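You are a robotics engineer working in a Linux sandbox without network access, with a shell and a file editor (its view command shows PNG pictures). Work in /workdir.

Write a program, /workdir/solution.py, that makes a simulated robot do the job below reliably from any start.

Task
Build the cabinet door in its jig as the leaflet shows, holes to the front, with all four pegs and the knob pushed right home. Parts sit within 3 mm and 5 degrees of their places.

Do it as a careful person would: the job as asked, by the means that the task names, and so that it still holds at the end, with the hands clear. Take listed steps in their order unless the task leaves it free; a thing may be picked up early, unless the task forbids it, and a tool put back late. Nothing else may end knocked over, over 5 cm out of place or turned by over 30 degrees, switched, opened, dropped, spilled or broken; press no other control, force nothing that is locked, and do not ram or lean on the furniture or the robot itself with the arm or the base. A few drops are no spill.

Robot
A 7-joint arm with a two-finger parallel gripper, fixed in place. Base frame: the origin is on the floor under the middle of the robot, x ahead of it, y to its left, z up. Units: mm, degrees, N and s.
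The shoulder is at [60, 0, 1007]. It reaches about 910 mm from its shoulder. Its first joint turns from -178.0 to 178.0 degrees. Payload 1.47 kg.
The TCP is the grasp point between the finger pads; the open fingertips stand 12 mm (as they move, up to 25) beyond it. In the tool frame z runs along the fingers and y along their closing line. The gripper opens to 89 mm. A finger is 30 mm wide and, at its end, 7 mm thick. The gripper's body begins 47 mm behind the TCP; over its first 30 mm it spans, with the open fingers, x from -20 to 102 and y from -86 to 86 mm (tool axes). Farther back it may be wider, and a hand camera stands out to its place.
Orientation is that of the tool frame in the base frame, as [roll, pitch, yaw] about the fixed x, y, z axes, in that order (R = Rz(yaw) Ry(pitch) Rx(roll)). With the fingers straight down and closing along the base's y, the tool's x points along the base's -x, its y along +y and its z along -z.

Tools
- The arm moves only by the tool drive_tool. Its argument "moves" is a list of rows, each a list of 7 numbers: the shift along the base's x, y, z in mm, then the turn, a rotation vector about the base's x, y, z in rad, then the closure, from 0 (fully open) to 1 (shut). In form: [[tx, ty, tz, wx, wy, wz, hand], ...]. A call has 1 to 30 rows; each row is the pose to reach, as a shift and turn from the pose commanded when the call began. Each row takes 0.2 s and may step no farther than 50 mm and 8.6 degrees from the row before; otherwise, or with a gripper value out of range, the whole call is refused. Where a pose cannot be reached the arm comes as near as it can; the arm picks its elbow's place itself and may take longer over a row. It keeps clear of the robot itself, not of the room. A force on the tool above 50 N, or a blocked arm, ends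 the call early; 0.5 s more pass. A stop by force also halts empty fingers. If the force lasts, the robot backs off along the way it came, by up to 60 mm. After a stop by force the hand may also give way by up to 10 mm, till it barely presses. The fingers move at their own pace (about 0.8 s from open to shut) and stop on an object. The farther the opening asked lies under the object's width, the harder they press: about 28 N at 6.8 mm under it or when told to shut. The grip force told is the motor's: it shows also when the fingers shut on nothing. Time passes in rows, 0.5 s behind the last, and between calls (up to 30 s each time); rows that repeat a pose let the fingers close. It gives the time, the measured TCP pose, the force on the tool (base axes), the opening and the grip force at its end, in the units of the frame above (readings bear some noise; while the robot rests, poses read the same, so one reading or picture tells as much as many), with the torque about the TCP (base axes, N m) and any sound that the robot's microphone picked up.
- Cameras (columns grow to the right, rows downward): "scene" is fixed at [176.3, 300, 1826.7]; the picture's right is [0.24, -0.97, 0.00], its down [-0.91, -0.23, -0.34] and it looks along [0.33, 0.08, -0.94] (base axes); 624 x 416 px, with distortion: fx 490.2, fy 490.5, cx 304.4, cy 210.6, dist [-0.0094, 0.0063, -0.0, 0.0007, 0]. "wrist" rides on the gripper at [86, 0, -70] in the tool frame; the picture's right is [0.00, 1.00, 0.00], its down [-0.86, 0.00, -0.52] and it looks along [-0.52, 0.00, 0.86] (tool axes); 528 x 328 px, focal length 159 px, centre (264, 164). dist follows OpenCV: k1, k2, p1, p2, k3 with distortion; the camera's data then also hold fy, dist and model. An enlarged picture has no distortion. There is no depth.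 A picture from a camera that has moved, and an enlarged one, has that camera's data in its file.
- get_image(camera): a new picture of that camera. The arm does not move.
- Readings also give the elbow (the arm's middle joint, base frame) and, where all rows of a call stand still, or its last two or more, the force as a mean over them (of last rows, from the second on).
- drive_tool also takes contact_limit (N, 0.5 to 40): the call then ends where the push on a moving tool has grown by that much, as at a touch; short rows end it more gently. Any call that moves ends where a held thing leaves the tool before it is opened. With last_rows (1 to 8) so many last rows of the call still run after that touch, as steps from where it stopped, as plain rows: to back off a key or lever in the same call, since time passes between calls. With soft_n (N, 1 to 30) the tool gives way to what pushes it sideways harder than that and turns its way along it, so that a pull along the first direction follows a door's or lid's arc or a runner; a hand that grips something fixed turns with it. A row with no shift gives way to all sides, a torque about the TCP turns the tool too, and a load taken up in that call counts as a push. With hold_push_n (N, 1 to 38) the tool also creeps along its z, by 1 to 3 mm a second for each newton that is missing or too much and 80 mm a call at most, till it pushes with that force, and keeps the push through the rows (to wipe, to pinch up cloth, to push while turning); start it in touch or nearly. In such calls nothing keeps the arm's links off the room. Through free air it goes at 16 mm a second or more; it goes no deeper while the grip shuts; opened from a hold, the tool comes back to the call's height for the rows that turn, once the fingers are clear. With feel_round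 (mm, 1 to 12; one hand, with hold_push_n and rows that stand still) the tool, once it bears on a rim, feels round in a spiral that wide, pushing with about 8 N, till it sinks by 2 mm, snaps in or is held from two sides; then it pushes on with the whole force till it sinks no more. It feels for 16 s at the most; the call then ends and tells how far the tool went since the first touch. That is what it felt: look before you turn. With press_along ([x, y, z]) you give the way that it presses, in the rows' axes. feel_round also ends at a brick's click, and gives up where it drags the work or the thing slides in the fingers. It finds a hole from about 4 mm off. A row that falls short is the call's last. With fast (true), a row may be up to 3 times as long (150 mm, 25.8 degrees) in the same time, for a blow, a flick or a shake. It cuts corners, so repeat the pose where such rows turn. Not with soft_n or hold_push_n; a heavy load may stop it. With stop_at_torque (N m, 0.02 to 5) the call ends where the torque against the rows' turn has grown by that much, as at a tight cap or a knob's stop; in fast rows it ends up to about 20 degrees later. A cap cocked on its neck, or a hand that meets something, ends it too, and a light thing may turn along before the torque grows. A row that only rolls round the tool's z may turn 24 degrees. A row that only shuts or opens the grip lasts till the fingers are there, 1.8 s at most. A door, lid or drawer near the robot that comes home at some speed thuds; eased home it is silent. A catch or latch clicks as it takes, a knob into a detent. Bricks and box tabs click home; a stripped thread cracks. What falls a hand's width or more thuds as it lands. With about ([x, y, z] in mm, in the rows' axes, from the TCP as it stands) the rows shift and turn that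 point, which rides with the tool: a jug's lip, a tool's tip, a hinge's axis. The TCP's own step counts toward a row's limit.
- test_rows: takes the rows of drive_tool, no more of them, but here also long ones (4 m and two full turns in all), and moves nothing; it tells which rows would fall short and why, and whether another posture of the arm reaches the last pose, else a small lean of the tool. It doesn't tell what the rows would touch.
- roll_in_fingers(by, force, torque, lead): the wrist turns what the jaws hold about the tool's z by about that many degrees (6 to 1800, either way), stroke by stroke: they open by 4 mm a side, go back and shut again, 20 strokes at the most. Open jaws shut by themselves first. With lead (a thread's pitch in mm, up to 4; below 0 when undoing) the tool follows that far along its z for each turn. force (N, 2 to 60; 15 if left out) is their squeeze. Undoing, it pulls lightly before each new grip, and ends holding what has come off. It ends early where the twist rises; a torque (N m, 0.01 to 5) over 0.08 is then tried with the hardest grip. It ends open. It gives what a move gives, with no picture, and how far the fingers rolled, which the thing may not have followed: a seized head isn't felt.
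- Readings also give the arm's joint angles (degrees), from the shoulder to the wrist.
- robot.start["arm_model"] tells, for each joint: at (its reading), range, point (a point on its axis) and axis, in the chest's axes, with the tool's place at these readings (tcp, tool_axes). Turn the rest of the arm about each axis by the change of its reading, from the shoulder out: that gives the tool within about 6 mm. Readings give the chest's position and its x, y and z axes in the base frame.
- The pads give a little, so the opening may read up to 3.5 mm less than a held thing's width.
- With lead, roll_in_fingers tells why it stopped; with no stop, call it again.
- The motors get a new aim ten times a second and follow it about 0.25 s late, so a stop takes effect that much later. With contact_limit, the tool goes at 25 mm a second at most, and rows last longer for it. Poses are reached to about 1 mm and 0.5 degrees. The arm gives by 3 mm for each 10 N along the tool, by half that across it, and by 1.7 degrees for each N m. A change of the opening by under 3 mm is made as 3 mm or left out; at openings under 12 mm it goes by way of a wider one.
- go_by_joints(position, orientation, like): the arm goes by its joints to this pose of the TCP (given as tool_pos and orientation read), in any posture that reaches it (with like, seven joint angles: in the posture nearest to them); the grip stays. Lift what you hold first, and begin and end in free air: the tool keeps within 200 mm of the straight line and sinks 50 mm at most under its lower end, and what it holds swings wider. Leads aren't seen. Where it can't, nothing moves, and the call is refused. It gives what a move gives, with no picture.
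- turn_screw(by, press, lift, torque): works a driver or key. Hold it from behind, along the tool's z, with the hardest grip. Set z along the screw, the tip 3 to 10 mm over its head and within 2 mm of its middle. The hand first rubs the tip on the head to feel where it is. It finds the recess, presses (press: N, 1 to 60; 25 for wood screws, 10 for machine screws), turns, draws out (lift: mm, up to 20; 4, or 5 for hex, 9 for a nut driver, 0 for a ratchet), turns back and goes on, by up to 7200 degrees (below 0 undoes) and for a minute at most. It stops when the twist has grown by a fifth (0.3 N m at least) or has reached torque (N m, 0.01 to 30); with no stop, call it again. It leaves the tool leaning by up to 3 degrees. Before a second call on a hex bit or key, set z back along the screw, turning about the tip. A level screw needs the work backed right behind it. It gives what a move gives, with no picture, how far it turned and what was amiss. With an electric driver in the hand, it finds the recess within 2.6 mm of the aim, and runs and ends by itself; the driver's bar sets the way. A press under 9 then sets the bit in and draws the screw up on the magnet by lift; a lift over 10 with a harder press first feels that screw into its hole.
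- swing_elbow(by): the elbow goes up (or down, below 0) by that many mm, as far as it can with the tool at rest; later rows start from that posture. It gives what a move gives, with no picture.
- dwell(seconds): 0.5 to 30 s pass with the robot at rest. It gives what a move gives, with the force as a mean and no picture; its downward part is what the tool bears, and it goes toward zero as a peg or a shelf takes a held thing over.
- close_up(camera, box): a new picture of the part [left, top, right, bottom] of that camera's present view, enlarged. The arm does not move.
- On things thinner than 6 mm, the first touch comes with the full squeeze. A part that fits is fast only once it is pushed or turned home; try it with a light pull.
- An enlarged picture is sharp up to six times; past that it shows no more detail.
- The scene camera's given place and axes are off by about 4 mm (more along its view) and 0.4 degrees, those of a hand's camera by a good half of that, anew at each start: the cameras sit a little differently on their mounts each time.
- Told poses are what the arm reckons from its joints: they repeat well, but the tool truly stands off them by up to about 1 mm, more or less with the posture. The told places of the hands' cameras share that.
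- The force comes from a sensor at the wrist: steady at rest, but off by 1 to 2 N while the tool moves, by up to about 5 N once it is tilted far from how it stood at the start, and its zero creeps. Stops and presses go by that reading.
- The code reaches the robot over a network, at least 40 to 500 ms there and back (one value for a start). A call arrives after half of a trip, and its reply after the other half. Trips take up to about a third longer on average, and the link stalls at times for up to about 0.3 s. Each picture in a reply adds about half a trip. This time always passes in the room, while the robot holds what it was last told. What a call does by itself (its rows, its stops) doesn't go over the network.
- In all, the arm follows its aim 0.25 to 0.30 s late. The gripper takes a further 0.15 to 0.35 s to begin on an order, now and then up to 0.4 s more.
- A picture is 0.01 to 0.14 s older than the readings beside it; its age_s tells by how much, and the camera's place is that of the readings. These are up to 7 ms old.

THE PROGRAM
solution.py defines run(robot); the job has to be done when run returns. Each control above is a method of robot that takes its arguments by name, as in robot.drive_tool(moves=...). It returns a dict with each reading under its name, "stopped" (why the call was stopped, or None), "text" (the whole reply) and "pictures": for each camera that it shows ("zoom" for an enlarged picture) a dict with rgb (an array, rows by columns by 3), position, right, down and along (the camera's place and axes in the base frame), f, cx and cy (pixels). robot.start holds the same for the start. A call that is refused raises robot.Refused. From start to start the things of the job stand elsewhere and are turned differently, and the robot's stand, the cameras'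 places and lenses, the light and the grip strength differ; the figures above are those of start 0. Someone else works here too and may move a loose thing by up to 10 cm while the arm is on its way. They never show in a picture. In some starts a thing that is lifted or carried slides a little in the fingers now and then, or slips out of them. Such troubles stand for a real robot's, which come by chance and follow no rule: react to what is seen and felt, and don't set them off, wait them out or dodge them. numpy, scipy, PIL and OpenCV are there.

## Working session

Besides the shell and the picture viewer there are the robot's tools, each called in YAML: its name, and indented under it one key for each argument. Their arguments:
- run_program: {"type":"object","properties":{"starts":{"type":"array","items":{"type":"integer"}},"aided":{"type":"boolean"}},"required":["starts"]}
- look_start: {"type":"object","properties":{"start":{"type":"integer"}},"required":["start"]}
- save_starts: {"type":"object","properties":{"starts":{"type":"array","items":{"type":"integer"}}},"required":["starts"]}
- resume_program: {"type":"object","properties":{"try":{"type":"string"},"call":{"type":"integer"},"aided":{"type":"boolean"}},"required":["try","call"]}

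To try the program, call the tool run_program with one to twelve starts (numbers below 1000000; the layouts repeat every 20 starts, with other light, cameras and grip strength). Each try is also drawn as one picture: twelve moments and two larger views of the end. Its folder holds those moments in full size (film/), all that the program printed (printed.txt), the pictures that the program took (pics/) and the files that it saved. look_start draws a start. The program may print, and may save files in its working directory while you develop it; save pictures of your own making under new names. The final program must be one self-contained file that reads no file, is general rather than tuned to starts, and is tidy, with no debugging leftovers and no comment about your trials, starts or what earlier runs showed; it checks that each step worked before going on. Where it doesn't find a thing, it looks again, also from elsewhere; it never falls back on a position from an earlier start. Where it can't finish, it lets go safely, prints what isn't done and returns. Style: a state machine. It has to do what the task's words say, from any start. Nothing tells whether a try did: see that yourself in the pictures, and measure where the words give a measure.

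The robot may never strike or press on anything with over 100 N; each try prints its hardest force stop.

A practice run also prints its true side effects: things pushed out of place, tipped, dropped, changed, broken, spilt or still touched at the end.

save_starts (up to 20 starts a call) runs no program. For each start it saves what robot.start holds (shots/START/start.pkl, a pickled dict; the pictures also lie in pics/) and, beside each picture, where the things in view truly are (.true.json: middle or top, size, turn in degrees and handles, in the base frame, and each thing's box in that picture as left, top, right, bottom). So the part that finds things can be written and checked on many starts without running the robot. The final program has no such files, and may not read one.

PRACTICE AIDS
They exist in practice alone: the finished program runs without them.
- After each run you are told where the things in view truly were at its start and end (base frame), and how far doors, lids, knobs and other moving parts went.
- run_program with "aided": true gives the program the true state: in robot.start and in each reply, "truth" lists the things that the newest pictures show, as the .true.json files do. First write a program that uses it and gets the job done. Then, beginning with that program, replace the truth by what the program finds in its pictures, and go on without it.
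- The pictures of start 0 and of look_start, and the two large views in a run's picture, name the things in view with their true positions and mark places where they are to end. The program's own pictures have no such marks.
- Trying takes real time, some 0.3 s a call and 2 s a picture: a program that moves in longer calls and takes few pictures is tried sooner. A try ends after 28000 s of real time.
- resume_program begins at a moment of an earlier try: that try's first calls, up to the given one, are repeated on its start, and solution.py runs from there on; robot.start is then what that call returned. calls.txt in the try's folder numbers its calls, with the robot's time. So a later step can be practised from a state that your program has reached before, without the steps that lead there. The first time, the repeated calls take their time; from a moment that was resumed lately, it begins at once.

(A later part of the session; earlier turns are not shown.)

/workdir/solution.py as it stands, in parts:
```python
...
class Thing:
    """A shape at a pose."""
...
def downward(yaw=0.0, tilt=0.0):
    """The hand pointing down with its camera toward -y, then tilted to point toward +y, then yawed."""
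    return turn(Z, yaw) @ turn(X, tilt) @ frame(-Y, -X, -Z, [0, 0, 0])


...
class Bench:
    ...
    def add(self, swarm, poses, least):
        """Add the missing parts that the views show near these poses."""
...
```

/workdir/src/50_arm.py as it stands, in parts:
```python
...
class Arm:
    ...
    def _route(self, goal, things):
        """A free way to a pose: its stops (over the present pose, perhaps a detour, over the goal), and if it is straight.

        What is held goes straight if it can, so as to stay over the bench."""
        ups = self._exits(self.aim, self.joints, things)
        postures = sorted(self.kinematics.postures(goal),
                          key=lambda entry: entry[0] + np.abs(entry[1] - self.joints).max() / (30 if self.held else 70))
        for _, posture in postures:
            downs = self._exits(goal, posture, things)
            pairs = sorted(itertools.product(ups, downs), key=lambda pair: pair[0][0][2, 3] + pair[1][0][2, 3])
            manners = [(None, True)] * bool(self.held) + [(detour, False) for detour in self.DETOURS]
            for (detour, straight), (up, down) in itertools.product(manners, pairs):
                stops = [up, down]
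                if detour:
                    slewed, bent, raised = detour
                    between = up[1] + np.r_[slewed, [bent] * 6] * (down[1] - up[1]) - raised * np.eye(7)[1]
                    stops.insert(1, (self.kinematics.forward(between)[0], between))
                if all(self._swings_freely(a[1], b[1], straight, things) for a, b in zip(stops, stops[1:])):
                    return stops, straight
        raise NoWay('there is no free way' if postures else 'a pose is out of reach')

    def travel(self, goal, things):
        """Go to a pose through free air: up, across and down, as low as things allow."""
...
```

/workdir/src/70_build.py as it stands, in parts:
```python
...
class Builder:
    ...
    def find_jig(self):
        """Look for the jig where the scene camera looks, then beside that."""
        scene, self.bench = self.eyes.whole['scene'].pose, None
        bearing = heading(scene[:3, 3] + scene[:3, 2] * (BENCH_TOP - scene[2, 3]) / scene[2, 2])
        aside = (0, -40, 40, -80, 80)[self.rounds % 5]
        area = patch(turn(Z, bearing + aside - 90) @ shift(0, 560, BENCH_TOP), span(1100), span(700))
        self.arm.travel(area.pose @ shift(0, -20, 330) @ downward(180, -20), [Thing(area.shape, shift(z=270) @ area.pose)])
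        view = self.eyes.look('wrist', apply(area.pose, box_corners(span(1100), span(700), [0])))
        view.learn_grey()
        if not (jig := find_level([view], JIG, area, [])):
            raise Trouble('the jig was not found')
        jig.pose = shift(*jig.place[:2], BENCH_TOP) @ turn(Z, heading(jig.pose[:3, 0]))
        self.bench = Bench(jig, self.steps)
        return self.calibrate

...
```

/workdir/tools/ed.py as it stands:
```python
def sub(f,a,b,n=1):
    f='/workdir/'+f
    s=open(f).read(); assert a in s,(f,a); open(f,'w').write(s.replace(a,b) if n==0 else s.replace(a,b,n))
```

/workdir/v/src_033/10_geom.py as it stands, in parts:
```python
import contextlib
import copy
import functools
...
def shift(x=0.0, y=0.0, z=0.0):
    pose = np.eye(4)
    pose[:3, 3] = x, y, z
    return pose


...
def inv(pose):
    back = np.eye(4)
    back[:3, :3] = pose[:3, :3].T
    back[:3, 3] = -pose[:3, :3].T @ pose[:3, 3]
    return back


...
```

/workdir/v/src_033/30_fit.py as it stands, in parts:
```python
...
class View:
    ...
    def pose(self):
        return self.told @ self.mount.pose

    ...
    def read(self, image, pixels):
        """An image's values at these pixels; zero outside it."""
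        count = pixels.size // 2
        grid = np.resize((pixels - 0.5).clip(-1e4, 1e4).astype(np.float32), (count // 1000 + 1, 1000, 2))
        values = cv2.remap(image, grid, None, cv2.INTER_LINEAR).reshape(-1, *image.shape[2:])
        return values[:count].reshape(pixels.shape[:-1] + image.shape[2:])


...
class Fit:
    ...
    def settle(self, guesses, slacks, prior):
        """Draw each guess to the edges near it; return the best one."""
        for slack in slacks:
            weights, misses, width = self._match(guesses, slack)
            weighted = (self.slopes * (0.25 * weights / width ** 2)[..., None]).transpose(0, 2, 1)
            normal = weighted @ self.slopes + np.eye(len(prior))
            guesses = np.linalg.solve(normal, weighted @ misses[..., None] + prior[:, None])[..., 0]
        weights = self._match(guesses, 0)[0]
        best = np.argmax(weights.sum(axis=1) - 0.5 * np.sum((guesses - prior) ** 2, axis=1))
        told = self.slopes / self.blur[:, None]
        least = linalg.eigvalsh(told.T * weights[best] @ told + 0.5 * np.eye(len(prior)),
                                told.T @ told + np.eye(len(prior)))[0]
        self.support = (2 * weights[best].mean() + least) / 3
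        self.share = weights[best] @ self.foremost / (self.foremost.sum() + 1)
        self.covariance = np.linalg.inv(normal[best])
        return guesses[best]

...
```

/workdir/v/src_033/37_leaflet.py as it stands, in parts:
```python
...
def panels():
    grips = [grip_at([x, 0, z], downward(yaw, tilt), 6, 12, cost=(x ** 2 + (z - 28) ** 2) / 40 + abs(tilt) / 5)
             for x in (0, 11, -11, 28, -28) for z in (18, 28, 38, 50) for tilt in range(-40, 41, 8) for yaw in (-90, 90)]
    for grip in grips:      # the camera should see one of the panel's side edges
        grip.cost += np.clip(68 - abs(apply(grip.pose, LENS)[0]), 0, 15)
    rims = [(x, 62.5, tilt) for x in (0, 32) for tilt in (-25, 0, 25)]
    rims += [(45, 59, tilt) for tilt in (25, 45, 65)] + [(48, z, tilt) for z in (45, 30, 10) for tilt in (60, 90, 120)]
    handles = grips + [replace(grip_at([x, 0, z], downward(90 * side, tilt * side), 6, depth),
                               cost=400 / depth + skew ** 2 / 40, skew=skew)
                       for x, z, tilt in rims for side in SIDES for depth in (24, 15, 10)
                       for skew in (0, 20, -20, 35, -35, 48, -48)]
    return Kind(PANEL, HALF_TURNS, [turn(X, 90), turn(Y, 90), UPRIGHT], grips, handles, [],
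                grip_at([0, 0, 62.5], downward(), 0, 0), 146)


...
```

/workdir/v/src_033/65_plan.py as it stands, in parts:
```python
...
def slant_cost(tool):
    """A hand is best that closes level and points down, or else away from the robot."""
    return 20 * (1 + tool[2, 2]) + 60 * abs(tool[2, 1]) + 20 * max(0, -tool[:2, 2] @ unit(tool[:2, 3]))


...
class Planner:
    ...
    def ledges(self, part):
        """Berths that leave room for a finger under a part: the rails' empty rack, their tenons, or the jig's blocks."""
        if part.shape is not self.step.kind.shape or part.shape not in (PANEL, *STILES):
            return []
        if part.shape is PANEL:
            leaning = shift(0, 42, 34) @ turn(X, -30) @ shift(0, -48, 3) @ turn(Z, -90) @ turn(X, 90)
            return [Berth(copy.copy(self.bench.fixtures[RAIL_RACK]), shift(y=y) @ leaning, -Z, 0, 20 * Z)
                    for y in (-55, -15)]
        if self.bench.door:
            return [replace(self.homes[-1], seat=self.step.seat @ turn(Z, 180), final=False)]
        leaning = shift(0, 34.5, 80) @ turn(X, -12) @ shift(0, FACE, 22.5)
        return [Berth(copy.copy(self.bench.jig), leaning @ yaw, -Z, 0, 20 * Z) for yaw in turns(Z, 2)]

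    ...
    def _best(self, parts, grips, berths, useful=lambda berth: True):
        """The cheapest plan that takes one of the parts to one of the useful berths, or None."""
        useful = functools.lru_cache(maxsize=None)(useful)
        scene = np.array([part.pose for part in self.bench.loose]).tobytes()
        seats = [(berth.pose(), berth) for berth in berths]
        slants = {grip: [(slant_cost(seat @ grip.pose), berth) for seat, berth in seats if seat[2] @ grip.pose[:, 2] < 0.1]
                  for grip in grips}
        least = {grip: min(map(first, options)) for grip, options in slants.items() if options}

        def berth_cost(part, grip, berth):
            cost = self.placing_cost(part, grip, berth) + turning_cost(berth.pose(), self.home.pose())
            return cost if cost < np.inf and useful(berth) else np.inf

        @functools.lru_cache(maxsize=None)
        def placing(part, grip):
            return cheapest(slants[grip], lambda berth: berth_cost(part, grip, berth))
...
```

```bash
cd /workdir; cat src/32_spot.py src/40_kin.py src/60_bench.py; awk 'length>120{print FILENAME": "FNR": "length}' src/*.py
```

```text
# ---------------------------------------------------------------------------
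# Searching: where a shape lies, by a swarm of guesses that climb to what the views show
# ---------------------------------------------------------------------------

BEARINGS = 12
LEEWAYS = (4, 2, 1)     # pixels by which an edge may be missed, from the first guesses to the last
CHANCE = np.random.default_rng(0)


def patch(pose, x, y):
    """A level area on which things may lie."""
    return Thing(Shape([box(x, y, [-300, 0])]), pose)


def resting(shape, pose):
    """The pose raised or lowered till the shape lies on the plane z = 0."""
    return shift(z=-apply(pose, shape.corners)[:, 2].min()) @ pose


def nudges(shifts, turns):
    poses = np.tile(np.eye(4), (len(turns), 1, 1))
    poses[:, :3, 3], poses[:, :3, :3] = shifts, Rotation.from_rotvec(turns, degrees=True).as_matrix()
    return poses


@functools.lru_cache(maxsize=36)
def edge_maps(view, leeway):
    """For each of some bearings: how clear, in percent, an edge of that bearing runs within `leeway` pixels."""
    slopes = np.stack(np.gradient(view.image, axis=(1, 0)), axis=-1)
    xx, xy, yy = (cv2.GaussianBlur(np.sum(slopes[..., a] * slopes[..., b], axis=2), (0, 0), 0.8)
                  for a, b in ((0, 0), (0, 1), (1, 1)))
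    contrast = np.sqrt(np.hypot(xx - yy, 2 * xy)) / view.grain
    clear = np.clip(np.log(contrast / 2.5 + 1e-6) / 1.5, 0, 1) * (contrast >= 1.1 * cv2.blur(contrast, (5, 5)))
    twice = np.arctan2(-2 * xy, yy - xx)
    disc = cv2.getStructuringElement(cv2.MORPH_ELLIPSE, (2 * leeway + 1,) * 2)
    maps = [clear * np.cos(twice - 2 * np.pi * k / BEARINGS).clip(0) ** 4 for k in range(BEARINGS)]
    return np.uint8([100 * cv2.GaussianBlur(cv2.dilate(one, disc), (0, 0), 0.9 * leeway) + 0.5 for one in maps])


class Evidence:
    """A view, made ready to be asked about many points at once."""

    def __init__(self, view, wood, things):
        self.view, self.likeness = view, view.likeness(wood)
        cells = np.stack(np.meshgrid(*(np.arange(1.5, size + 2, 3) for size in view.size)), axis=-1)
        rays = np.dstack([(cells - view.centre) / view.focal, np.ones(cells.shape[:2])]).reshape(-1, 3)
        ends = apply(view.pose, 2000 * rays)
        depths = 2000 * np.min([thing.entry(view.pose[:3, 3], ends) for thing in [*things, view.hand]], axis=0)
        depths = np.kron(depths.reshape(cells.shape[:2]), np.ones((3, 3)))
        self.depths = np.pad(depths[3:view.size[1] - 3, 3:view.size[0] - 3], 3) * (1 - view.veil)

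    def locate(self, points):
        """The cells of points (x, y, z first, in the camera's axes), and whether no known thing hides them."""
        depths = np.maximum(points[2], 1)
        cells = tuple((points[k] / depths * self.view.focal[k] + self.view.centre[k])
                      .clip(0, self.view.size[k] - 1).astype(int) for k in (1, 0))
        return cells, depths < self.depths[cells]


class Swarm:
    """Looks for a shape in some views, among known things."""

    def __init__(self, views, shape, things):
        self.views, self.shape, self.things = views, shape, things
        self.evidence = [Evidence(view, shape.wood, things) for view in views]
        odds = np.cumsum(shape.lengths ** 0.6 * np.minimum(1, 8 * shape.lengths / shape.radius) * shape.crease)
        edge = np.searchsorted(odds, np.linspace(0.005, 0.995, 80) * odds[-1])
        self.marks, self.ways = spread_along(shape.edges, np.bincount(edge, minlength=len(odds)))
        self.sides = shape.sides[edge]
        inner = (self.marks - 2.5 * unit(self.sides.sum(axis=1)))[self.sides.any(axis=(1, 2))]
        self.inner = np.vstack([inner[::2], inner[1::6] / 2])

    def colour(self, poses, points):
        """For each pose: how well the points suit the wood, and the share of them that is in sight."""
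        like = seen = 0
        for evidence in self.evidence:
            cells, shown = evidence.locate(self._local(evidence, poses, points, 1))
            like, seen = like + evidence.likeness[cells] * shown, seen + shown
        unseen = 0.02 * len(points) * (len(self.views) - 0.9)
        return np.array([(like.sum(axis=1) / (seen.sum(axis=1) + unseen)) ** 2, np.mean(seen > 0, axis=1)])

    def outline(self, poses, leeway):
        """For each pose: the share of the shape's edges that are found."""
        found = seen = 0
        for evidence in self.evidence:
            eyes = np.einsum('nij,ni->nj', poses[:, :3, :3], evidence.view.pose[:3, 3] - poses[:, :3, 3])
            facing = [eyes @ side.T >= np.sum(side * self.marks, axis=1) for side in self.sides.transpose(1, 0, 2)]
            points, ways = (self._local(evidence, poses, *some) for some in ((self.marks, 1), (self.ways, 0)))
            cells, shown = evidence.locate(points * (1 - 3 / np.maximum(points[2], 5)))
            shown &= facing[0] | facing[1]
            runs = ways[:2] * points[2] - points[:2] * ways[2]
            bearings = np.round(np.arctan2(runs[1], runs[0]) * BEARINGS / np.pi).astype(int) % BEARINGS
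            found += np.sum(edge_maps(evidence.view, leeway)[(bearings, *cells)] * shown, axis=1, dtype=float)
            seen += shown.sum(axis=1)
        return found / 100 / (seen + 3 * len(self.evidence))

    @staticmethod
    def _local(evidence, poses, points, weight):
        relative = np.float32(inv(evidence.view.pose) @ poses)[:, :3].transpose(1, 0, 2)
        return relative @ np.float32(np.column_stack([points, np.full(len(points), weight)]).T)

    def rate(self, poses, leeway):
        return self.colour(poses, self.inner).prod(axis=0) * (0.05 * leeway + self.outline(poses, leeway))

    def scatter(self, rests, area, height=0.0):
        """Guesses on an area in these rests; with a height, also guesses above it and in any attitude."""
        count = 30000
        rests = np.array([resting(self.shape, rest) for rest in rests])
        which = CHANCE.integers(len(rests), size=10 * count)
        places = CHANCE.uniform(area.shape.low, area.shape.high, (len(which), 3))
        places[:, 2] = rests[which, 2, 3] + CHANCE.exponential(height, len(which)) * (CHANCE.random(len(which)) < 0.7)
        places = apply(area.pose, places)
        odds = np.concatenate([self.colour(nudges(some, 0 * some), np.zeros((1, 3)))[0] ** 3 + 1e-9
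                               for some in np.array_split(places, 10)])
        chosen = CHANCE.choice(len(places), count, p=odds / odds.sum())
        tumbles = CHANCE.normal(size=(count, 3)) * CHANCE.choice([0, 20, 90], (count, 1)) * bool(height)
        yaws = nudges(-rests[which[chosen], :3, 3], np.outer(CHANCE.uniform(0, 360, count), Z))
        return nudges(places[chosen], tumbles) @ yaws @ rests[which[chosen]]

    def _distinct(self, poses, scores, count, distance):
        """The best poses that put the shape's corners so far apart."""
        moments = np.einsum('nij,j,nkj->nik', poses[:, :3, :3], self.shape.high - self.shape.low, poses[:, :3, :3])
        middle = (self.shape.corners.mean(axis=0) + self.inner.mean(axis=0)) / 2
        traits = np.hstack([poses[:, :3, 3] + poses[:, :3, :3] @ middle, moments.reshape(-1, 9) / 3])
        kept, order = [], np.argsort(-scores)
        while len(order) and len(kept) < count:
            kept.append(order[0])
            order = order[np.linalg.norm(traits[order] - traits[order[0]], axis=1) > distance]
        return poses[kept]

    def climb(self, poses, free, normal=Z):
        """The best poses near these guesses, the best first; unless `free`, they move only in a plane."""
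        odds = np.concatenate([self.colour(some, self.inner).prod(axis=0) for some in np.array_split(poses, 10)])
        poses = poses[np.argsort(-odds)[:3000]]
        scores = self.rate(poses, LEEWAYS[0])
        for leeway, count in zip(LEEWAYS, (80, 36, 16)):
            stride = leeway * np.sqrt(self.shape.radius) / 7
            poses = self._distinct(poses, scores, count, 3 + 1.5 * stride)
            for _ in range(14):
                steps = stride * CHANCE.normal(size=(len(poses), 12, 6)) * CHANCE.random((len(poses), 12, 6)) ** 2
                steps[:, 0] = 0
                steps[..., 3:] /= self.shape.levers
                steps = np.einsum('nij,nksj->nksi', poses[:, :3, :3], steps.reshape(len(poses), 12, 2, 3))
                bound = steps[:, 8 * free:]
                bound[:] = bound * [[1], [0]] - bound @ np.outer(normal, normal)
                brood = np.repeat(poses, 12, axis=0)
                moves = nudges(*steps.reshape(-1, 2, 3).transpose(1, 0, 2))
                brood[:, :3, :3], brood[:, :3, 3] = moves[:, :3, :3] @ brood[:, :3, :3], (brood + moves)[:, :3, 3]
                scores = self.rate(brood, leeway).reshape(-1, 12)
                poses, scores = brood[12 * np.arange(len(poses)) + scores.argmax(axis=1)], scores.max(axis=1)
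        return list(self._distinct(poses, scores, 10, 5))

    def examine(self, pose, level, play=2.5):
        """Measure the shape near a pose, at which it may be known to lie level; return (rating, thing)."""
        thing = Thing(self.shape, pose)
        unsure = doubt(2, 2 / self.shape.levers)
        if level:
            unsure = doubt([play, play, 0.7], np.array([50, 50, 200]) / self.shape.radius, inv(turned_like(pose)))
        support = measure(self.views, [thing], self.things, {thing: unsure}, 5).support
        overlap = thing.clearance(self.things, 0)
        sunk = min(Thing(self.shape, shift(z=-drop) @ thing.pose).clearance(self.things, 0) for drop in (6, 12))
        borne = overlap > -3 and sunk < overlap - 0.5
        return borne * support * self.colour(thing.pose[None], self.inner)[0, 0], thing


# ---------------------------------------------------------------------------
# The arm's kinematics
# ---------------------------------------------------------------------------

class Kinematics:
    EASE = np.array([0.1, 0.1, 0.4, 0.1, 0.45, 0.1, 0.05])    # dislike of each joint's departure
    EASY = np.array([0.0, 20.0, 0.0, 100.0, 0.0, 50.0, 0.0])
    MARGINS = np.array([22, 22, 22, 12, 22, 22, 9])           # how far each joint should stay from its ends
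    AMENDS = np.array([1, 1, 0, 1, 0, 0.7, 0])                # how readily each joint departs from an even turn
    # The middle joints' readings from which postures are sought; the last two turn the wrist over, for a level hand.
    SEEDS = [(20, 0, 100, 0, 50), (0, 0, 140, 130, 55), (0, 0, 140, -130, 55)]
    MAST = np.array([-90.0, 165.0])                           # the pole on the robot's stand
    STRAIGHT = 33.0                                           # the elbow's reading near full stretch
    NEAREST = 170.0                                           # how near the wrist may come to the first axis

    def __init__(self, start):
        model = start['arm_model']
        chest = frame(*start['chest axes'], start['chest position'])
        self.at = np.array(model['at'])
        self.low, self.high = np.array(model['range']).T
        self.low[3] = self.STRAIGHT
        self.points = apply(chest, model['point'])
        self.axes = unit(np.array(model['axis'])) @ chest[:3, :3].T
        self.tool = chest @ frame(*model['tool_axes'], model['tcp'])
        self.wrist = apply(inv(self.tool), self.points[4])
        self.stretch = np.linalg.norm(self.forward(self.low)[1][4] - self.points[1])

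    def forward(self, joints):
        """The tool's pose, and a point and the axis of each joint."""
        pose, points, axes = np.eye(4), [], []
        for point, axis, angle in zip(self.points, self.axes, joints - self.at):
            points.append(apply(pose, point))
            axes.append(pose[:3, :3] @ axis)
            step = turn(axis, angle)
            step[:3, 3] = point - step[:3, :3] @ point
            pose = pose @ step
        return pose @ self.tool, np.array(points), np.array(axes)

    def strain(self, joints, relax=True):
        """Residuals that grow in awkward postures and near the joints' ends, and their slopes."""
        margins = self.MARGINS if relax else 5
        over = joints - np.clip(joints, self.low + margins, self.high - margins)
        residuals = np.r_[relax * self.EASE * (joints - self.EASY), 3 * over]
        return residuals, np.vstack([np.diag(relax * self.EASE), np.diag(3.0 * (over != 0))])

    def solve(self, goal, joints, relax=True):
        """A posture for a pose: the easiest found from these joints, or else the nearest; or None."""
        joints = np.array(joints, float)
        for _ in range(40):
            pose, points, axes = self.forward(joints)
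            miss = np.r_[goal[:3, 3] - pose[:3, 3], 5 * six_of(goal @ inv(pose))[3:]]
            slopes = np.vstack([np.radians(np.cross(axes, pose[:3, 3] - points)).T, 5 * axes.T])
            residuals, eases = self.strain(joints, relax)
            normal = 30 * slopes.T @ slopes + eases.T @ eases + 0.5 * np.eye(7)
            step = np.linalg.solve(normal, 30 * slopes.T @ miss - eases.T @ residuals)
            size = np.abs(step).max()
            joints += step * min(1.0, 25 / max(size, 1e-9))
            if size < 0.2:
                break
        by_mast = relax and np.linalg.norm(points[3, :2] - self.MAST) < 135
        return joints if np.linalg.norm(miss) < 3 and self.allows(joints, points) and not by_mast else None

    def allows(self, joints, points):
        room = np.minimum(joints - self.low, self.high - joints).min()
        return room > 3 and np.linalg.norm((points[4] - points[0])[:2]) > self.NEAREST

    def way(self, first, last, count, straight):
        """The postures from one to another by even turns; if `straight`, amended to keep the TCP on its line."""
        line = np.linspace(*(self.forward(joints)[0][:3, 3] for joints in (first, last)), count)
        for joints, place in zip(np.linspace(first, last, count), line):
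            for _ in range(4 * straight):
                pose, points, axes = self.forward(joints)
                slopes = np.radians(np.cross(axes, pose[:3, 3] - points)).T * self.AMENDS
                pull = np.linalg.solve(slopes @ slopes.T + 12 * np.eye(3), place - pose[:3, 3])
                joints = joints + self.AMENDS * (pull @ slopes)
            yield joints

    def slack(self, goal):
        """How much farther than a pose the arm would reach at full stretch."""
        x, y, z = apply(inv(goal), self.points[1])
        return self.stretch - np.hypot(np.hypot(x, y) - np.hypot(*self.wrist[:2]), z - self.wrist[2])

    def postures(self, goal):
        """(cost, joints) of the postures that reach a pose, the easiest first."""
        if self.slack(goal) < 0:
            return []
        bearing = heading(apply(goal, [0, 0, -200]) - self.points[0])
        found, level = [], goal[2, 2] > -0.4
        for seed, roll in itertools.product(self.SEEDS if level else self.SEEDS[:1], (-120, 120)):
            joints = self.solve(goal, [bearing, *seed, roll])
            if joints is None or max(abs(joints[2]), abs(joints[0] - bearing)) > (55 if level else 85):
                continue
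            if all(np.abs(joints - other).max() > 10 for _, other in found):
                found.append((np.linalg.norm(self.strain(joints)[0]), joints))
        return sorted(found, key=lambda entry: entry[0])


# ---------------------------------------------------------------------------
# What is known about the bench
# ---------------------------------------------------------------------------

SEEN = 0.3      # the rating from which on a thing counts as seen


def first(entry):
    return entry[0]


def find_level(views, shape, area, things):
    """The fixture of a shape that stands on an area, or None."""
    swarm = Swarm(views, shape, [area, *things])
    poses = swarm.climb(swarm.scatter([UPRIGHT], area), free=False)
    rating, thing = max((swarm.examine(pose @ yaw, level=True) for pose in poses[:4] for yaw in turns(Z, 2)), key=first)
    return thing if rating > 0.8 * SEEN else None


def hollowness(views, thing, others):
    """Above zero if the views show dark where a thing should have holes and grooves; below if they don't."""
    total = 0.0
    for view, (middle, outward, across) in itertools.product(views, HOLLOWS[thing.shape]):
        points = apply(thing.pose, middle + np.outer([-6.8, 6.8, -1.5, 0, 1.5], across))
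        pixels, depth = view.project(points)
        facing = unit(view.pose[:3, 3] - points[3]) @ thing.pose[:3, :3] @ outward
        if facing > max(0.2, 0.35 * depth[3] / view.focal[0]) and view.shows(points, others).all():
            light = view.read(view.image, pixels).mean(axis=1)
            total += np.clip((light[:2].min() - light[2:].min()) / 5 - 1, -1, 1)
    return total


class Bench:
    def __init__(self, jig, steps):
        self.jig, self.steps = jig, steps
        self.kinds = {step.kind.shape: step.kind for step in steps}
        self.top = patch(jig.pose, [-480, 680], [-215, 165])
        self.bounds = Thing(Shape([box(span(3000), [-230, 900], [-300, 0]),
                                   box(span(3000), [165, 900], [0, 270])]), jig.pose)
        self.fixtures = {JIG: jig}
        self.loose = []
        self.phantoms = []      # parts that were not there at a closer look

    @property
    def door(self):
        return [step.part for step in self.steps if step.part]

    def things(self, but=None):
        return [thing for thing in [*self.fixtures.values(), *self.door, *self.loose] if thing is not but]

    def obstacles(self, but=None):
        return [self.bounds] + self.things(but)

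    def stock(self, kind):
        return [part for part in self.loose if part.shape is kind.shape]

    def missing(self, kind):
        return sum(step.kind is kind and not step.part for step in self.steps) - len(self.stock(kind))

    def slots(self, shape):
        """The fixture that holds parts of a shape, and their seats on it."""
        if shape in (END_RAIL, MIDDLE_RAIL):
            return self.fixtures[RAIL_RACK], [shift(0, y, 89) for y in ((-80, 80) if shape is END_RAIL else [0])]
        if shape is PANEL:
            return self.fixtures[PANEL_RACK], [shift(0, y, 68.5) for y in (-35, 35)]
        if shape is PEG:
            return self.fixtures[TRAY], [shift(x, 0, 26) for x in range(-95, 40, 10)]
        return self.fixtures[TRAY], [shift(82.5, 0, 32.5) @ turn(X, -90)] if shape is KNOB else []

    def settled(self, part):
        """The pose in which a part lies level on what is right under it, or None."""
        kind, attitude, others = self.kinds[part.shape], turned_like(part.pose), self.obstacles(but=part)
        ups = [(attitude @ symmetry @ inv(rest))[:3, 2] for rest in kind.rests for symmetry in kind.symmetries]
        up = max(ups, key=lambda up: up[2])
        lean = np.degrees(np.arccos(min(up[2], 1)))
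        pose = shift(*part.place[:2]) @ resting(part.shape, turn(unit(np.cross(up, Z)), lean) @ attitude)
        levels = np.unique(np.round(4 * np.concatenate([fixture.corners[:, 2] for fixture in self.fixtures.values()])))
        under = np.abs(levels / 4 + pose[2, 3] - part.place[2]) < 6
        for level in levels[under | (np.abs(levels / 4 - part.corners[:, 2].min()) < 1)] / 4:
            if lean < 35 and abs(Thing(part.shape, shift(z=level - 3) @ pose).clearance(others, 0) + 3) < 0.4:
                return shift(z=level) @ pose
        return None

    # -- Bringing it up to date --

    def let_settle(self, part):
        pose = self.settled(part)
        part.pose = part.pose if pose is None else pose

    def find_fixtures(self, views):
        """Find the racks and the tray, and bring the views in line with them; tell whether all are found."""
        new = [shape for shape in (RAIL_RACK, PANEL_RACK, TRAY) if shape not in self.fixtures]
        for shape in new:
            if fixture := find_level(views, shape, self.top, self.obstacles()):
                if shape is PANEL_RACK:     # it is square, and its slots run along the jig
                    fixture.pose = min((fixture.pose @ yaw for yaw in turns(Z, 4)),
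                                       key=lambda pose: apart(pose, self.jig.pose)[1])
                self.fixtures[shape] = fixture
        doubts = {view.mount: doubt(0.7, 0.2) for view in views}
        doubts.update({self.fixtures[shape]: doubt([2, 2, 0.3], [0, 0, 1]) for shape in new if shape in self.fixtures})
        measure(views, list(self.fixtures.values()), self.things(), doubts, 3)
        return len(self.fixtures) == 4

    def sightings(self, swarm, poses):
        """(rating, part) for what the views show near these poses: lying anyhow, standing in a slot, or level."""
        rack, seats = self.slots(swarm.shape)
        slots, found = [rack.pose @ seat @ flip for seat in seats for flip in HALF_TURNS], []
        for pose in poses:
            rating, part = swarm.examine(pose, level=False)
            found.append((0.85 * rating, part))
            near = [slot for slot in slots for guess in (pose, part.pose) if np.less(apart(slot, guess), [5, 3]).all()]
            if near and swarm.shape is not PEG:
                found.append(swarm.examine(near[0], level=True, play=0.6))
            elif (level := self.settled(part)) is not None:
                found.append(swarm.examine(level, level=True))
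        return found

    def add(self, swarm, poses, least):
        """Add the missing parts that the views show near these poses."""
        found = []
        for rating, part in self.sightings(swarm, poses):
            disproved = sum(phantom.shape is part.shape and apart(phantom.pose, part.pose)[0] < 8
                            for phantom in self.phantoms)
            found.append((rating * 0.8 ** disproved, part))
        for rating, part in sorted(found, key=first, reverse=True):
            counted = any(other.shape.distance(apply(inv(other.pose), [part.place]), 1) < 1 for other in self.loose)
            apart_enough = not counted and part.clearance(self.loose, 0) > -3
            if rating > least and self.missing(self.kinds[part.shape]) and apart_enough:
                self.loose.append(part)

    def right_way(self, views, part, shape, known):
        """(score, pose) for the half turn in which a shape's holes and grooves best suit the views of a part."""
        poses = [part.pose @ flip for flip in HALF_TURNS]
        scores = [hollowness(views, Thing(shape, pose), self.things(but=part))
                  + 0.2 * np.diag(inv(self.jig.pose) @ pose)[1:3].sum() for pose in poses]
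        scores[0] += part in known and shape is part.shape
        return max(zip(scores, poses), key=first)

    def take_stock(self, views, doubted):
        """Find all loose parts anew: where they were (but a doubted one), in their slots, or anywhere on the bench."""
        for part in self.loose[:]:
            rating, seen = Swarm(views, part.shape, self.obstacles(but=part)).examine(part.pose, level=True)
            if rating < 1.3 * SEEN or np.abs(seen.corners - part.corners).max() > 3 or part is doubted:
                self.loose.remove(part)
        known, kinds = self.loose[:], sorted(self.kinds.values(), key=lambda kind: -kind.shape.radius)
        for anywhere, least in ((False, 0.8 * SEEN), (True, 1.4 * SEEN), (True, SEEN)):
            for kind in kinds:
                rack, seats = self.slots(kind.shape)
                if self.missing(kind) and (anywhere or seats and kind.shape is not PEG):
                    swarm = Swarm(views, kind.shape, self.obstacles())
                    poses = [rack.pose @ shift(y=-lean) @ seat @ turn(X, lean) for seat in seats for lean in (0, -4, 4)]
                    if anywhere:
                        poses = swarm.climb(swarm.scatter(kind.rests, self.top, 40), free=True)
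                    self.add(swarm, poses, least)
        pair = [part for part in self.loose if part.shape in STILES]
        shapes = max(itertools.permutations([part.shape for part in pair]), key=lambda shapes: sum(
            self.right_way(views, part, shape, known)[0] for part, shape in zip(pair, shapes)))
        for part, shape in zip(pair, shapes):
            part.shape = shape
        for part in self.loose:
            if part.shape in HOLLOWS:
                part.pose = self.right_way(views, part, part.shape, known)[1]

    def confirm(self, views, part):
        """Measure a loose part anew; tell whether it is there."""
        swarm = Swarm(views, part.shape, self.obstacles(but=part))
        self.loose.remove(part)
        found = self.sightings(swarm, [part.pose])
        if max(found, key=first)[0] < 0.55:
            strays = CHANCE.normal(size=(2, 3000, 3)) * CHANCE.random((3000, 1))
            guesses = part.pose @ nudges(12 * strays[0], 12 * strays[1] / part.shape.levers)
            found += [(0.9 * rating, seen) for rating, seen in self.sightings(swarm, swarm.climb(guesses, True)[:4])]
        self.loose.append(part)
        rating, seen = max(found, key=first)
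        if rating > 0.8 * SEEN:
            part.pose = seen.pose
        else:
            self.phantoms.append(part)
        return part not in self.phantoms


src/37_leaflet.py: 98: 121
src/50_arm.py: 185: 123
src/65_plan.py: 168: 121
src/65_plan.py: 198: 123
src/70_build.py: 56: 123
```

```bash
cd /workdir; grep -n covariance dev/*.py tools/*.py | head; python3 - <<'E'
exec(open('tools/ed.py').read())
sub('src/30_fit.py',"        self.covariance = np.linalg.inv(normal[best])\n","")
sub('src/37_leaflet.py',"""             for x in (0, 11, -11, 28, -28) for z in (18, 28, 38, 50) for tilt in range(-40, 41, 8) for yaw in (-90, 90)]
""","""             for x in (0, 11, -11, 28, -28) for z in (18, 28, 38, 50)
             for tilt in range(-40, 41, 8) for yaw in (-90, 90)]
""")
sub('src/50_arm.py','''"""A free way to a pose: its stops (over the present pose, perhaps a detour, over the goal), and if it is straight.
''','''"""A free way to a pose: its stops (over its start, perhaps a detour, over its end), and if it is straight.
''')
sub('src/65_plan.py','''"""Berths that leave room for a finger under a part: the rails' empty rack, their tenons, or the jig's blocks."""''',
'''"""Berths with room for a finger under a part: the rails' empty rack, their tenons, or the jig's blocks."""''')
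sub('src/65_plan.py',"""        slants = {grip: [(slant_cost(seat @ grip.pose), berth) for seat, berth in seats if seat[2] @ grip.pose[:, 2] < 0.1]
                  for grip in grips}
""","""        slants = {grip: [(slant_cost(seat @ grip.pose), berth) for seat, berth in seats
                         if seat[2] @ grip.pose[:, 2] < 0.1] for grip in grips}
""")
sub('src/70_build.py',"""        self.arm.travel(area.pose @ shift(0, -20, 330) @ downward(180, -20), [Thing(area.shape, shift(z=270) @ area.pose)])
""","""        unknown = Thing(area.shape, shift(z=270) @ area.pose)
        self.arm.travel(area.pose @ shift(0, -20, 330) @ downward(180, -20), [unknown])
""")
sub('src/10_geom.py',"import contextlib\n",'''"""Build the cabinet door in its jig: hinge stile, rails, panels, knob stile, pegs, knob.

Each thing on the bench is a known shape whose pose is found by colour and measured by its edges in the pictures.
`Planner` chooses a grip and a place for the next part; `Builder`, a state machine, carries that out and checks it.
"""

import contextlib
''')
E
./mk.sh; awk 'length>120' solution.py | wc -l; python3 -m pyflakes solution.py 2>&1 | head; python3 - <<'E'
import re,ast
s=open('/workdir/solution.py').read()
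t=ast.parse(s)
names=set()
for n in ast.walk(t):
    if isinstance(n,(ast.FunctionDef,ast.ClassDef)): names.add(n.name)
    if isinstance(n,ast.Name) and isinstance(n.ctx,ast.Store): names.add(n.id)
    if isinstance(n,ast.Attribute) and isinstance(n.ctx,ast.Store): names.add(n.attr)
    if isinstance(n,ast.arg): names.add(n.arg)
print([n for n in names if len(re.findall(r'\b'+n+r'\b',s))<2])
E
OMP_NUM_THREADS=1 python3 tools/smoke.py 028_start148 | tail -5; cat dev/trace.py | head -120
```

```text
0
python3.13: No module named pyflakes
['__post_init__']
smoke ok up to call 70 EndOfRecord()
# ======================= dev tracing (not part of the program) =======================
import pickle, time, traceback, sys, re
np.set_printoptions(precision=2, suppress=True, linewidth=200)
_RECS = [open('rec0.pkl', 'wb')]; _LOG = open('log.txt', 'w'); _B = [None]; _N = [0]; _CALLS = [0]; _TRUTH = [None]; _NOW = []; _VIEWS = []
NAMES = {id(v): k for k, v in list(globals().items()) if isinstance(v, Shape)}
TRUE_NAMES = {'HINGE_STILE': 'hinge stile', 'KNOB_STILE': 'knob stile', 'END_RAIL': 'end rail', 'MIDDLE_RAIL': 'middle rail', 'PANEL': 'door panel', 'PEG': 'square peg', 'KNOB': 'wooden knob'}
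def _dump(x):
    if _RECS[-1].tell() > 33e6: _RECS.append(open('rec%d.pkl' % len(_RECS), 'wb'))
    pickle.dump(x, _RECS[-1]); _RECS[-1].flush()
def log(*a):
    print(*a, file=_LOG); _LOG.flush()
def _J():
    b = _B[0]
    return b.bench.jig.pose if b and b.bench else np.eye(4)
def _name(t):
    return NAMES.get(id(getattr(t, 'shape', None)), 'door')
def _truth(r):
    if r.get('truth'):
        J = _J(); old = _TRUTH[0] or set()
        now = {'%s %s y%.0f t%.0f' % (t['name'], apply(inv(J), t['centre']).round(1), (t['yaw'] - heading(J[:3, 0]) + 180) % 360 - 180, t.get('tilt', -1)) for t in r['truth'] if 'centre' in t}
        for s in sorted(now - old): log('      TRUE', s)
        _TRUTH[0] = old | now
        _NOW.extend(t for t in r['truth'] if 'centre' in t)
def _err(part):
    c = [(part.place - t['centre']) @ _J()[:3, :3] for t in _NOW if t['name'] == TRUE_NAMES.get(_name(part))]
    if not c: return 'err ?'
    e = min(c, key=np.linalg.norm)
    return ('ERR %s' if np.linalg.norm(e) > 2.5 else 'err %s') % e.round(1)
_call = Arm.call
def call(self, control, **a):
    _CALLS[0] += 1
    r = _call(self, control, **a)
    J = _J()
    _dump((control, a, r if control == 'close_up' else {k: v for k, v in r.items() if k != 'pictures'}))
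    if 'tool_pos' in r and control not in ('close_up', 'get_image'):
        extra = ''; del _NOW[:]; del _VIEWS[:]
        if control == 'drive_tool':
            m = np.array(a['moves'][-1]); extra = 'n%d %s r%.0f %s' % (len(a['moves']), (m[:3] @ J[:3, :3]).round(1), np.degrees(np.linalg.norm(m[3:6])), {k: v for k, v in a.items() if k != 'moves'} or '')
        known = ('time', 'tool_pos', 'orientation', 'ft_force', 'moment', 'finger_gap', 'gripper_force', 'joint angles', 'elbow', 'chest', 'mean', 'joints allow')
        text = ' / '.join(l for l in r['text'].splitlines() if not l.startswith(known))
        text = re.sub('the force on the tool changed by as much as was asked[^/]*', 'touch ', text)
        log('   #%d t%.0f' % (_CALLS[0], r['time']), control[:5], extra, '->', apply(inv(J), r['tool_pos']).round(1), 'F', (np.array(r['ft_force']) @ J[:3, :3]).round().astype(int), 'gap', r['finger_gap'], text[:260], np.round(r['joint angles']).astype(int) if control != 'drive_tool' or 'reach' in text else '')
    _truth(r)
    return r
Arm.call = call
_look = Eyes.look
def look(self, *a, **k):
    _VIEWS.append(_look(self, *a, **k)); return _VIEWS[-1]
Eyes.look = look
def _draw(views, traced, things):
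    _N[0] += 1
    ims = [overlay(v, traced, things) for v in views[:4]]
    h = max(i.shape[0] for i in ims)
    cv2.imwrite('m%03d.jpg' % _N[0], np.hstack([np.pad(i, ((0, h - i.shape[0]), (0, 0), (0, 0))) for i in ims]), [1, 92])
def _moved(u, p):
    J = _J()
    return '%s at %s d %s %s' % (_name(u), apply(inv(J), u.place).round(1), ((u.place - p[:3, 3]) @ J[:3, :3]).round(1), (six_of(u.pose @ inv(p))[3:] @ J[:3, :3]).round(1))
_sight = Builder.sight
def sight(self, part, *a, **k):
    p = part.pose; del _VIEWS[:]
    s = _sight(self, part, *a, **k); host = self.plan.berth.host
    _draw(_VIEWS, [part, host], [host] + [t for t in self.bench.things() if t not in self.bench.door and t.shape is not host.shape])
    log('  M%03d sight %.2f' % (_N[0], s), _moved(part, p), _err(part), 'host', six_of(inv(self.plan.berth.nominal) @ host.pose).round(1), 'proud %.1f' % self.plan.berth.proud(part))
    return s
Builder.sight = sight
_confirm = Bench.confirm
def confirm(self, views, part):
    p = part.pose; del _RATED[:]
    s = _confirm(self, views, part)
    _draw(views, [part], self.things())
    log('  M%03d confirm' % _N[0], s, ' '.join(_RATED), _moved(part, p), _err(part))
    return s
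Bench.confirm = confirm
_RATED = []
_examine = Swarm.examine
def examine(self, pose, level, **k):
    r, t = _examine(self, pose, level, **k); t.r = r; _RATED.append('%.0f%s' % (100 * r, '' if level else '/')); return r, t
Swarm.examine = examine
_take = Bench.take_stock
def take_stock(self, views, doubted):
    old = self.loose[:]
    _take(self, views, doubted)
    _draw([views[k] for k in (0, -3, -5, -2)], self.things(), self.things())
    log('  M%03d stock' % _N[0], len(self.loose), 'mounts', [six_of(m.pose).round(1) for m in _B[0].eyes.mounts.values()], 'MISSING %s' % [NAMES[id(k.shape)] for k in self.kinds.values() if self.missing(k)] if len(self.loose) + len(self.door) < 12 else '')
    for part in self.loose:
        if part not in old or 'ERR' in _err(part): log('  found' if part not in old else '  kept', _name(part), '%.2f' % part.r, six_of(inv(_J()) @ part.pose).round(), _err(part))
Bench.take_stock = take_stock
_init = Builder.__init__
def init(self, robot):
    _init(self, robot); _B[0] = self; _dump(robot.start)
Builder.__init__ = init
def _wrap(name):
    f = getattr(Builder, name)
    @functools.wraps(f)
    def g(self, *a, **k):
        log('==', name, self.step.name if self.step else '', 'cpu %.0f' % time.process_time(),
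            'grip w%d c%.0f gap %d %s %s' % (self.plan.grip.width, self.plan.grip.cost, self.plan.gap, (inv(_J()) @ self.plan.pick)[:3, 2].round(2), 'HOME' if self.plan.berth.final else 'perch') if name == 'grasp' else '')
        try: return f(self, *a, **k)
        except Trouble as t:
            log('!! TROUBLE', t); raise
        except Exception:
            log('!! CRASH', traceback.format_exc()); raise
    setattr(Builder, name, g)
for _n in 'find_jig calibrate survey approach grasp fit press check inspect recover finish give_up look_around carry release drag let_go feel_seated trace_slip'.split():
    if hasattr(Builder, _n): _wrap(_n)
```

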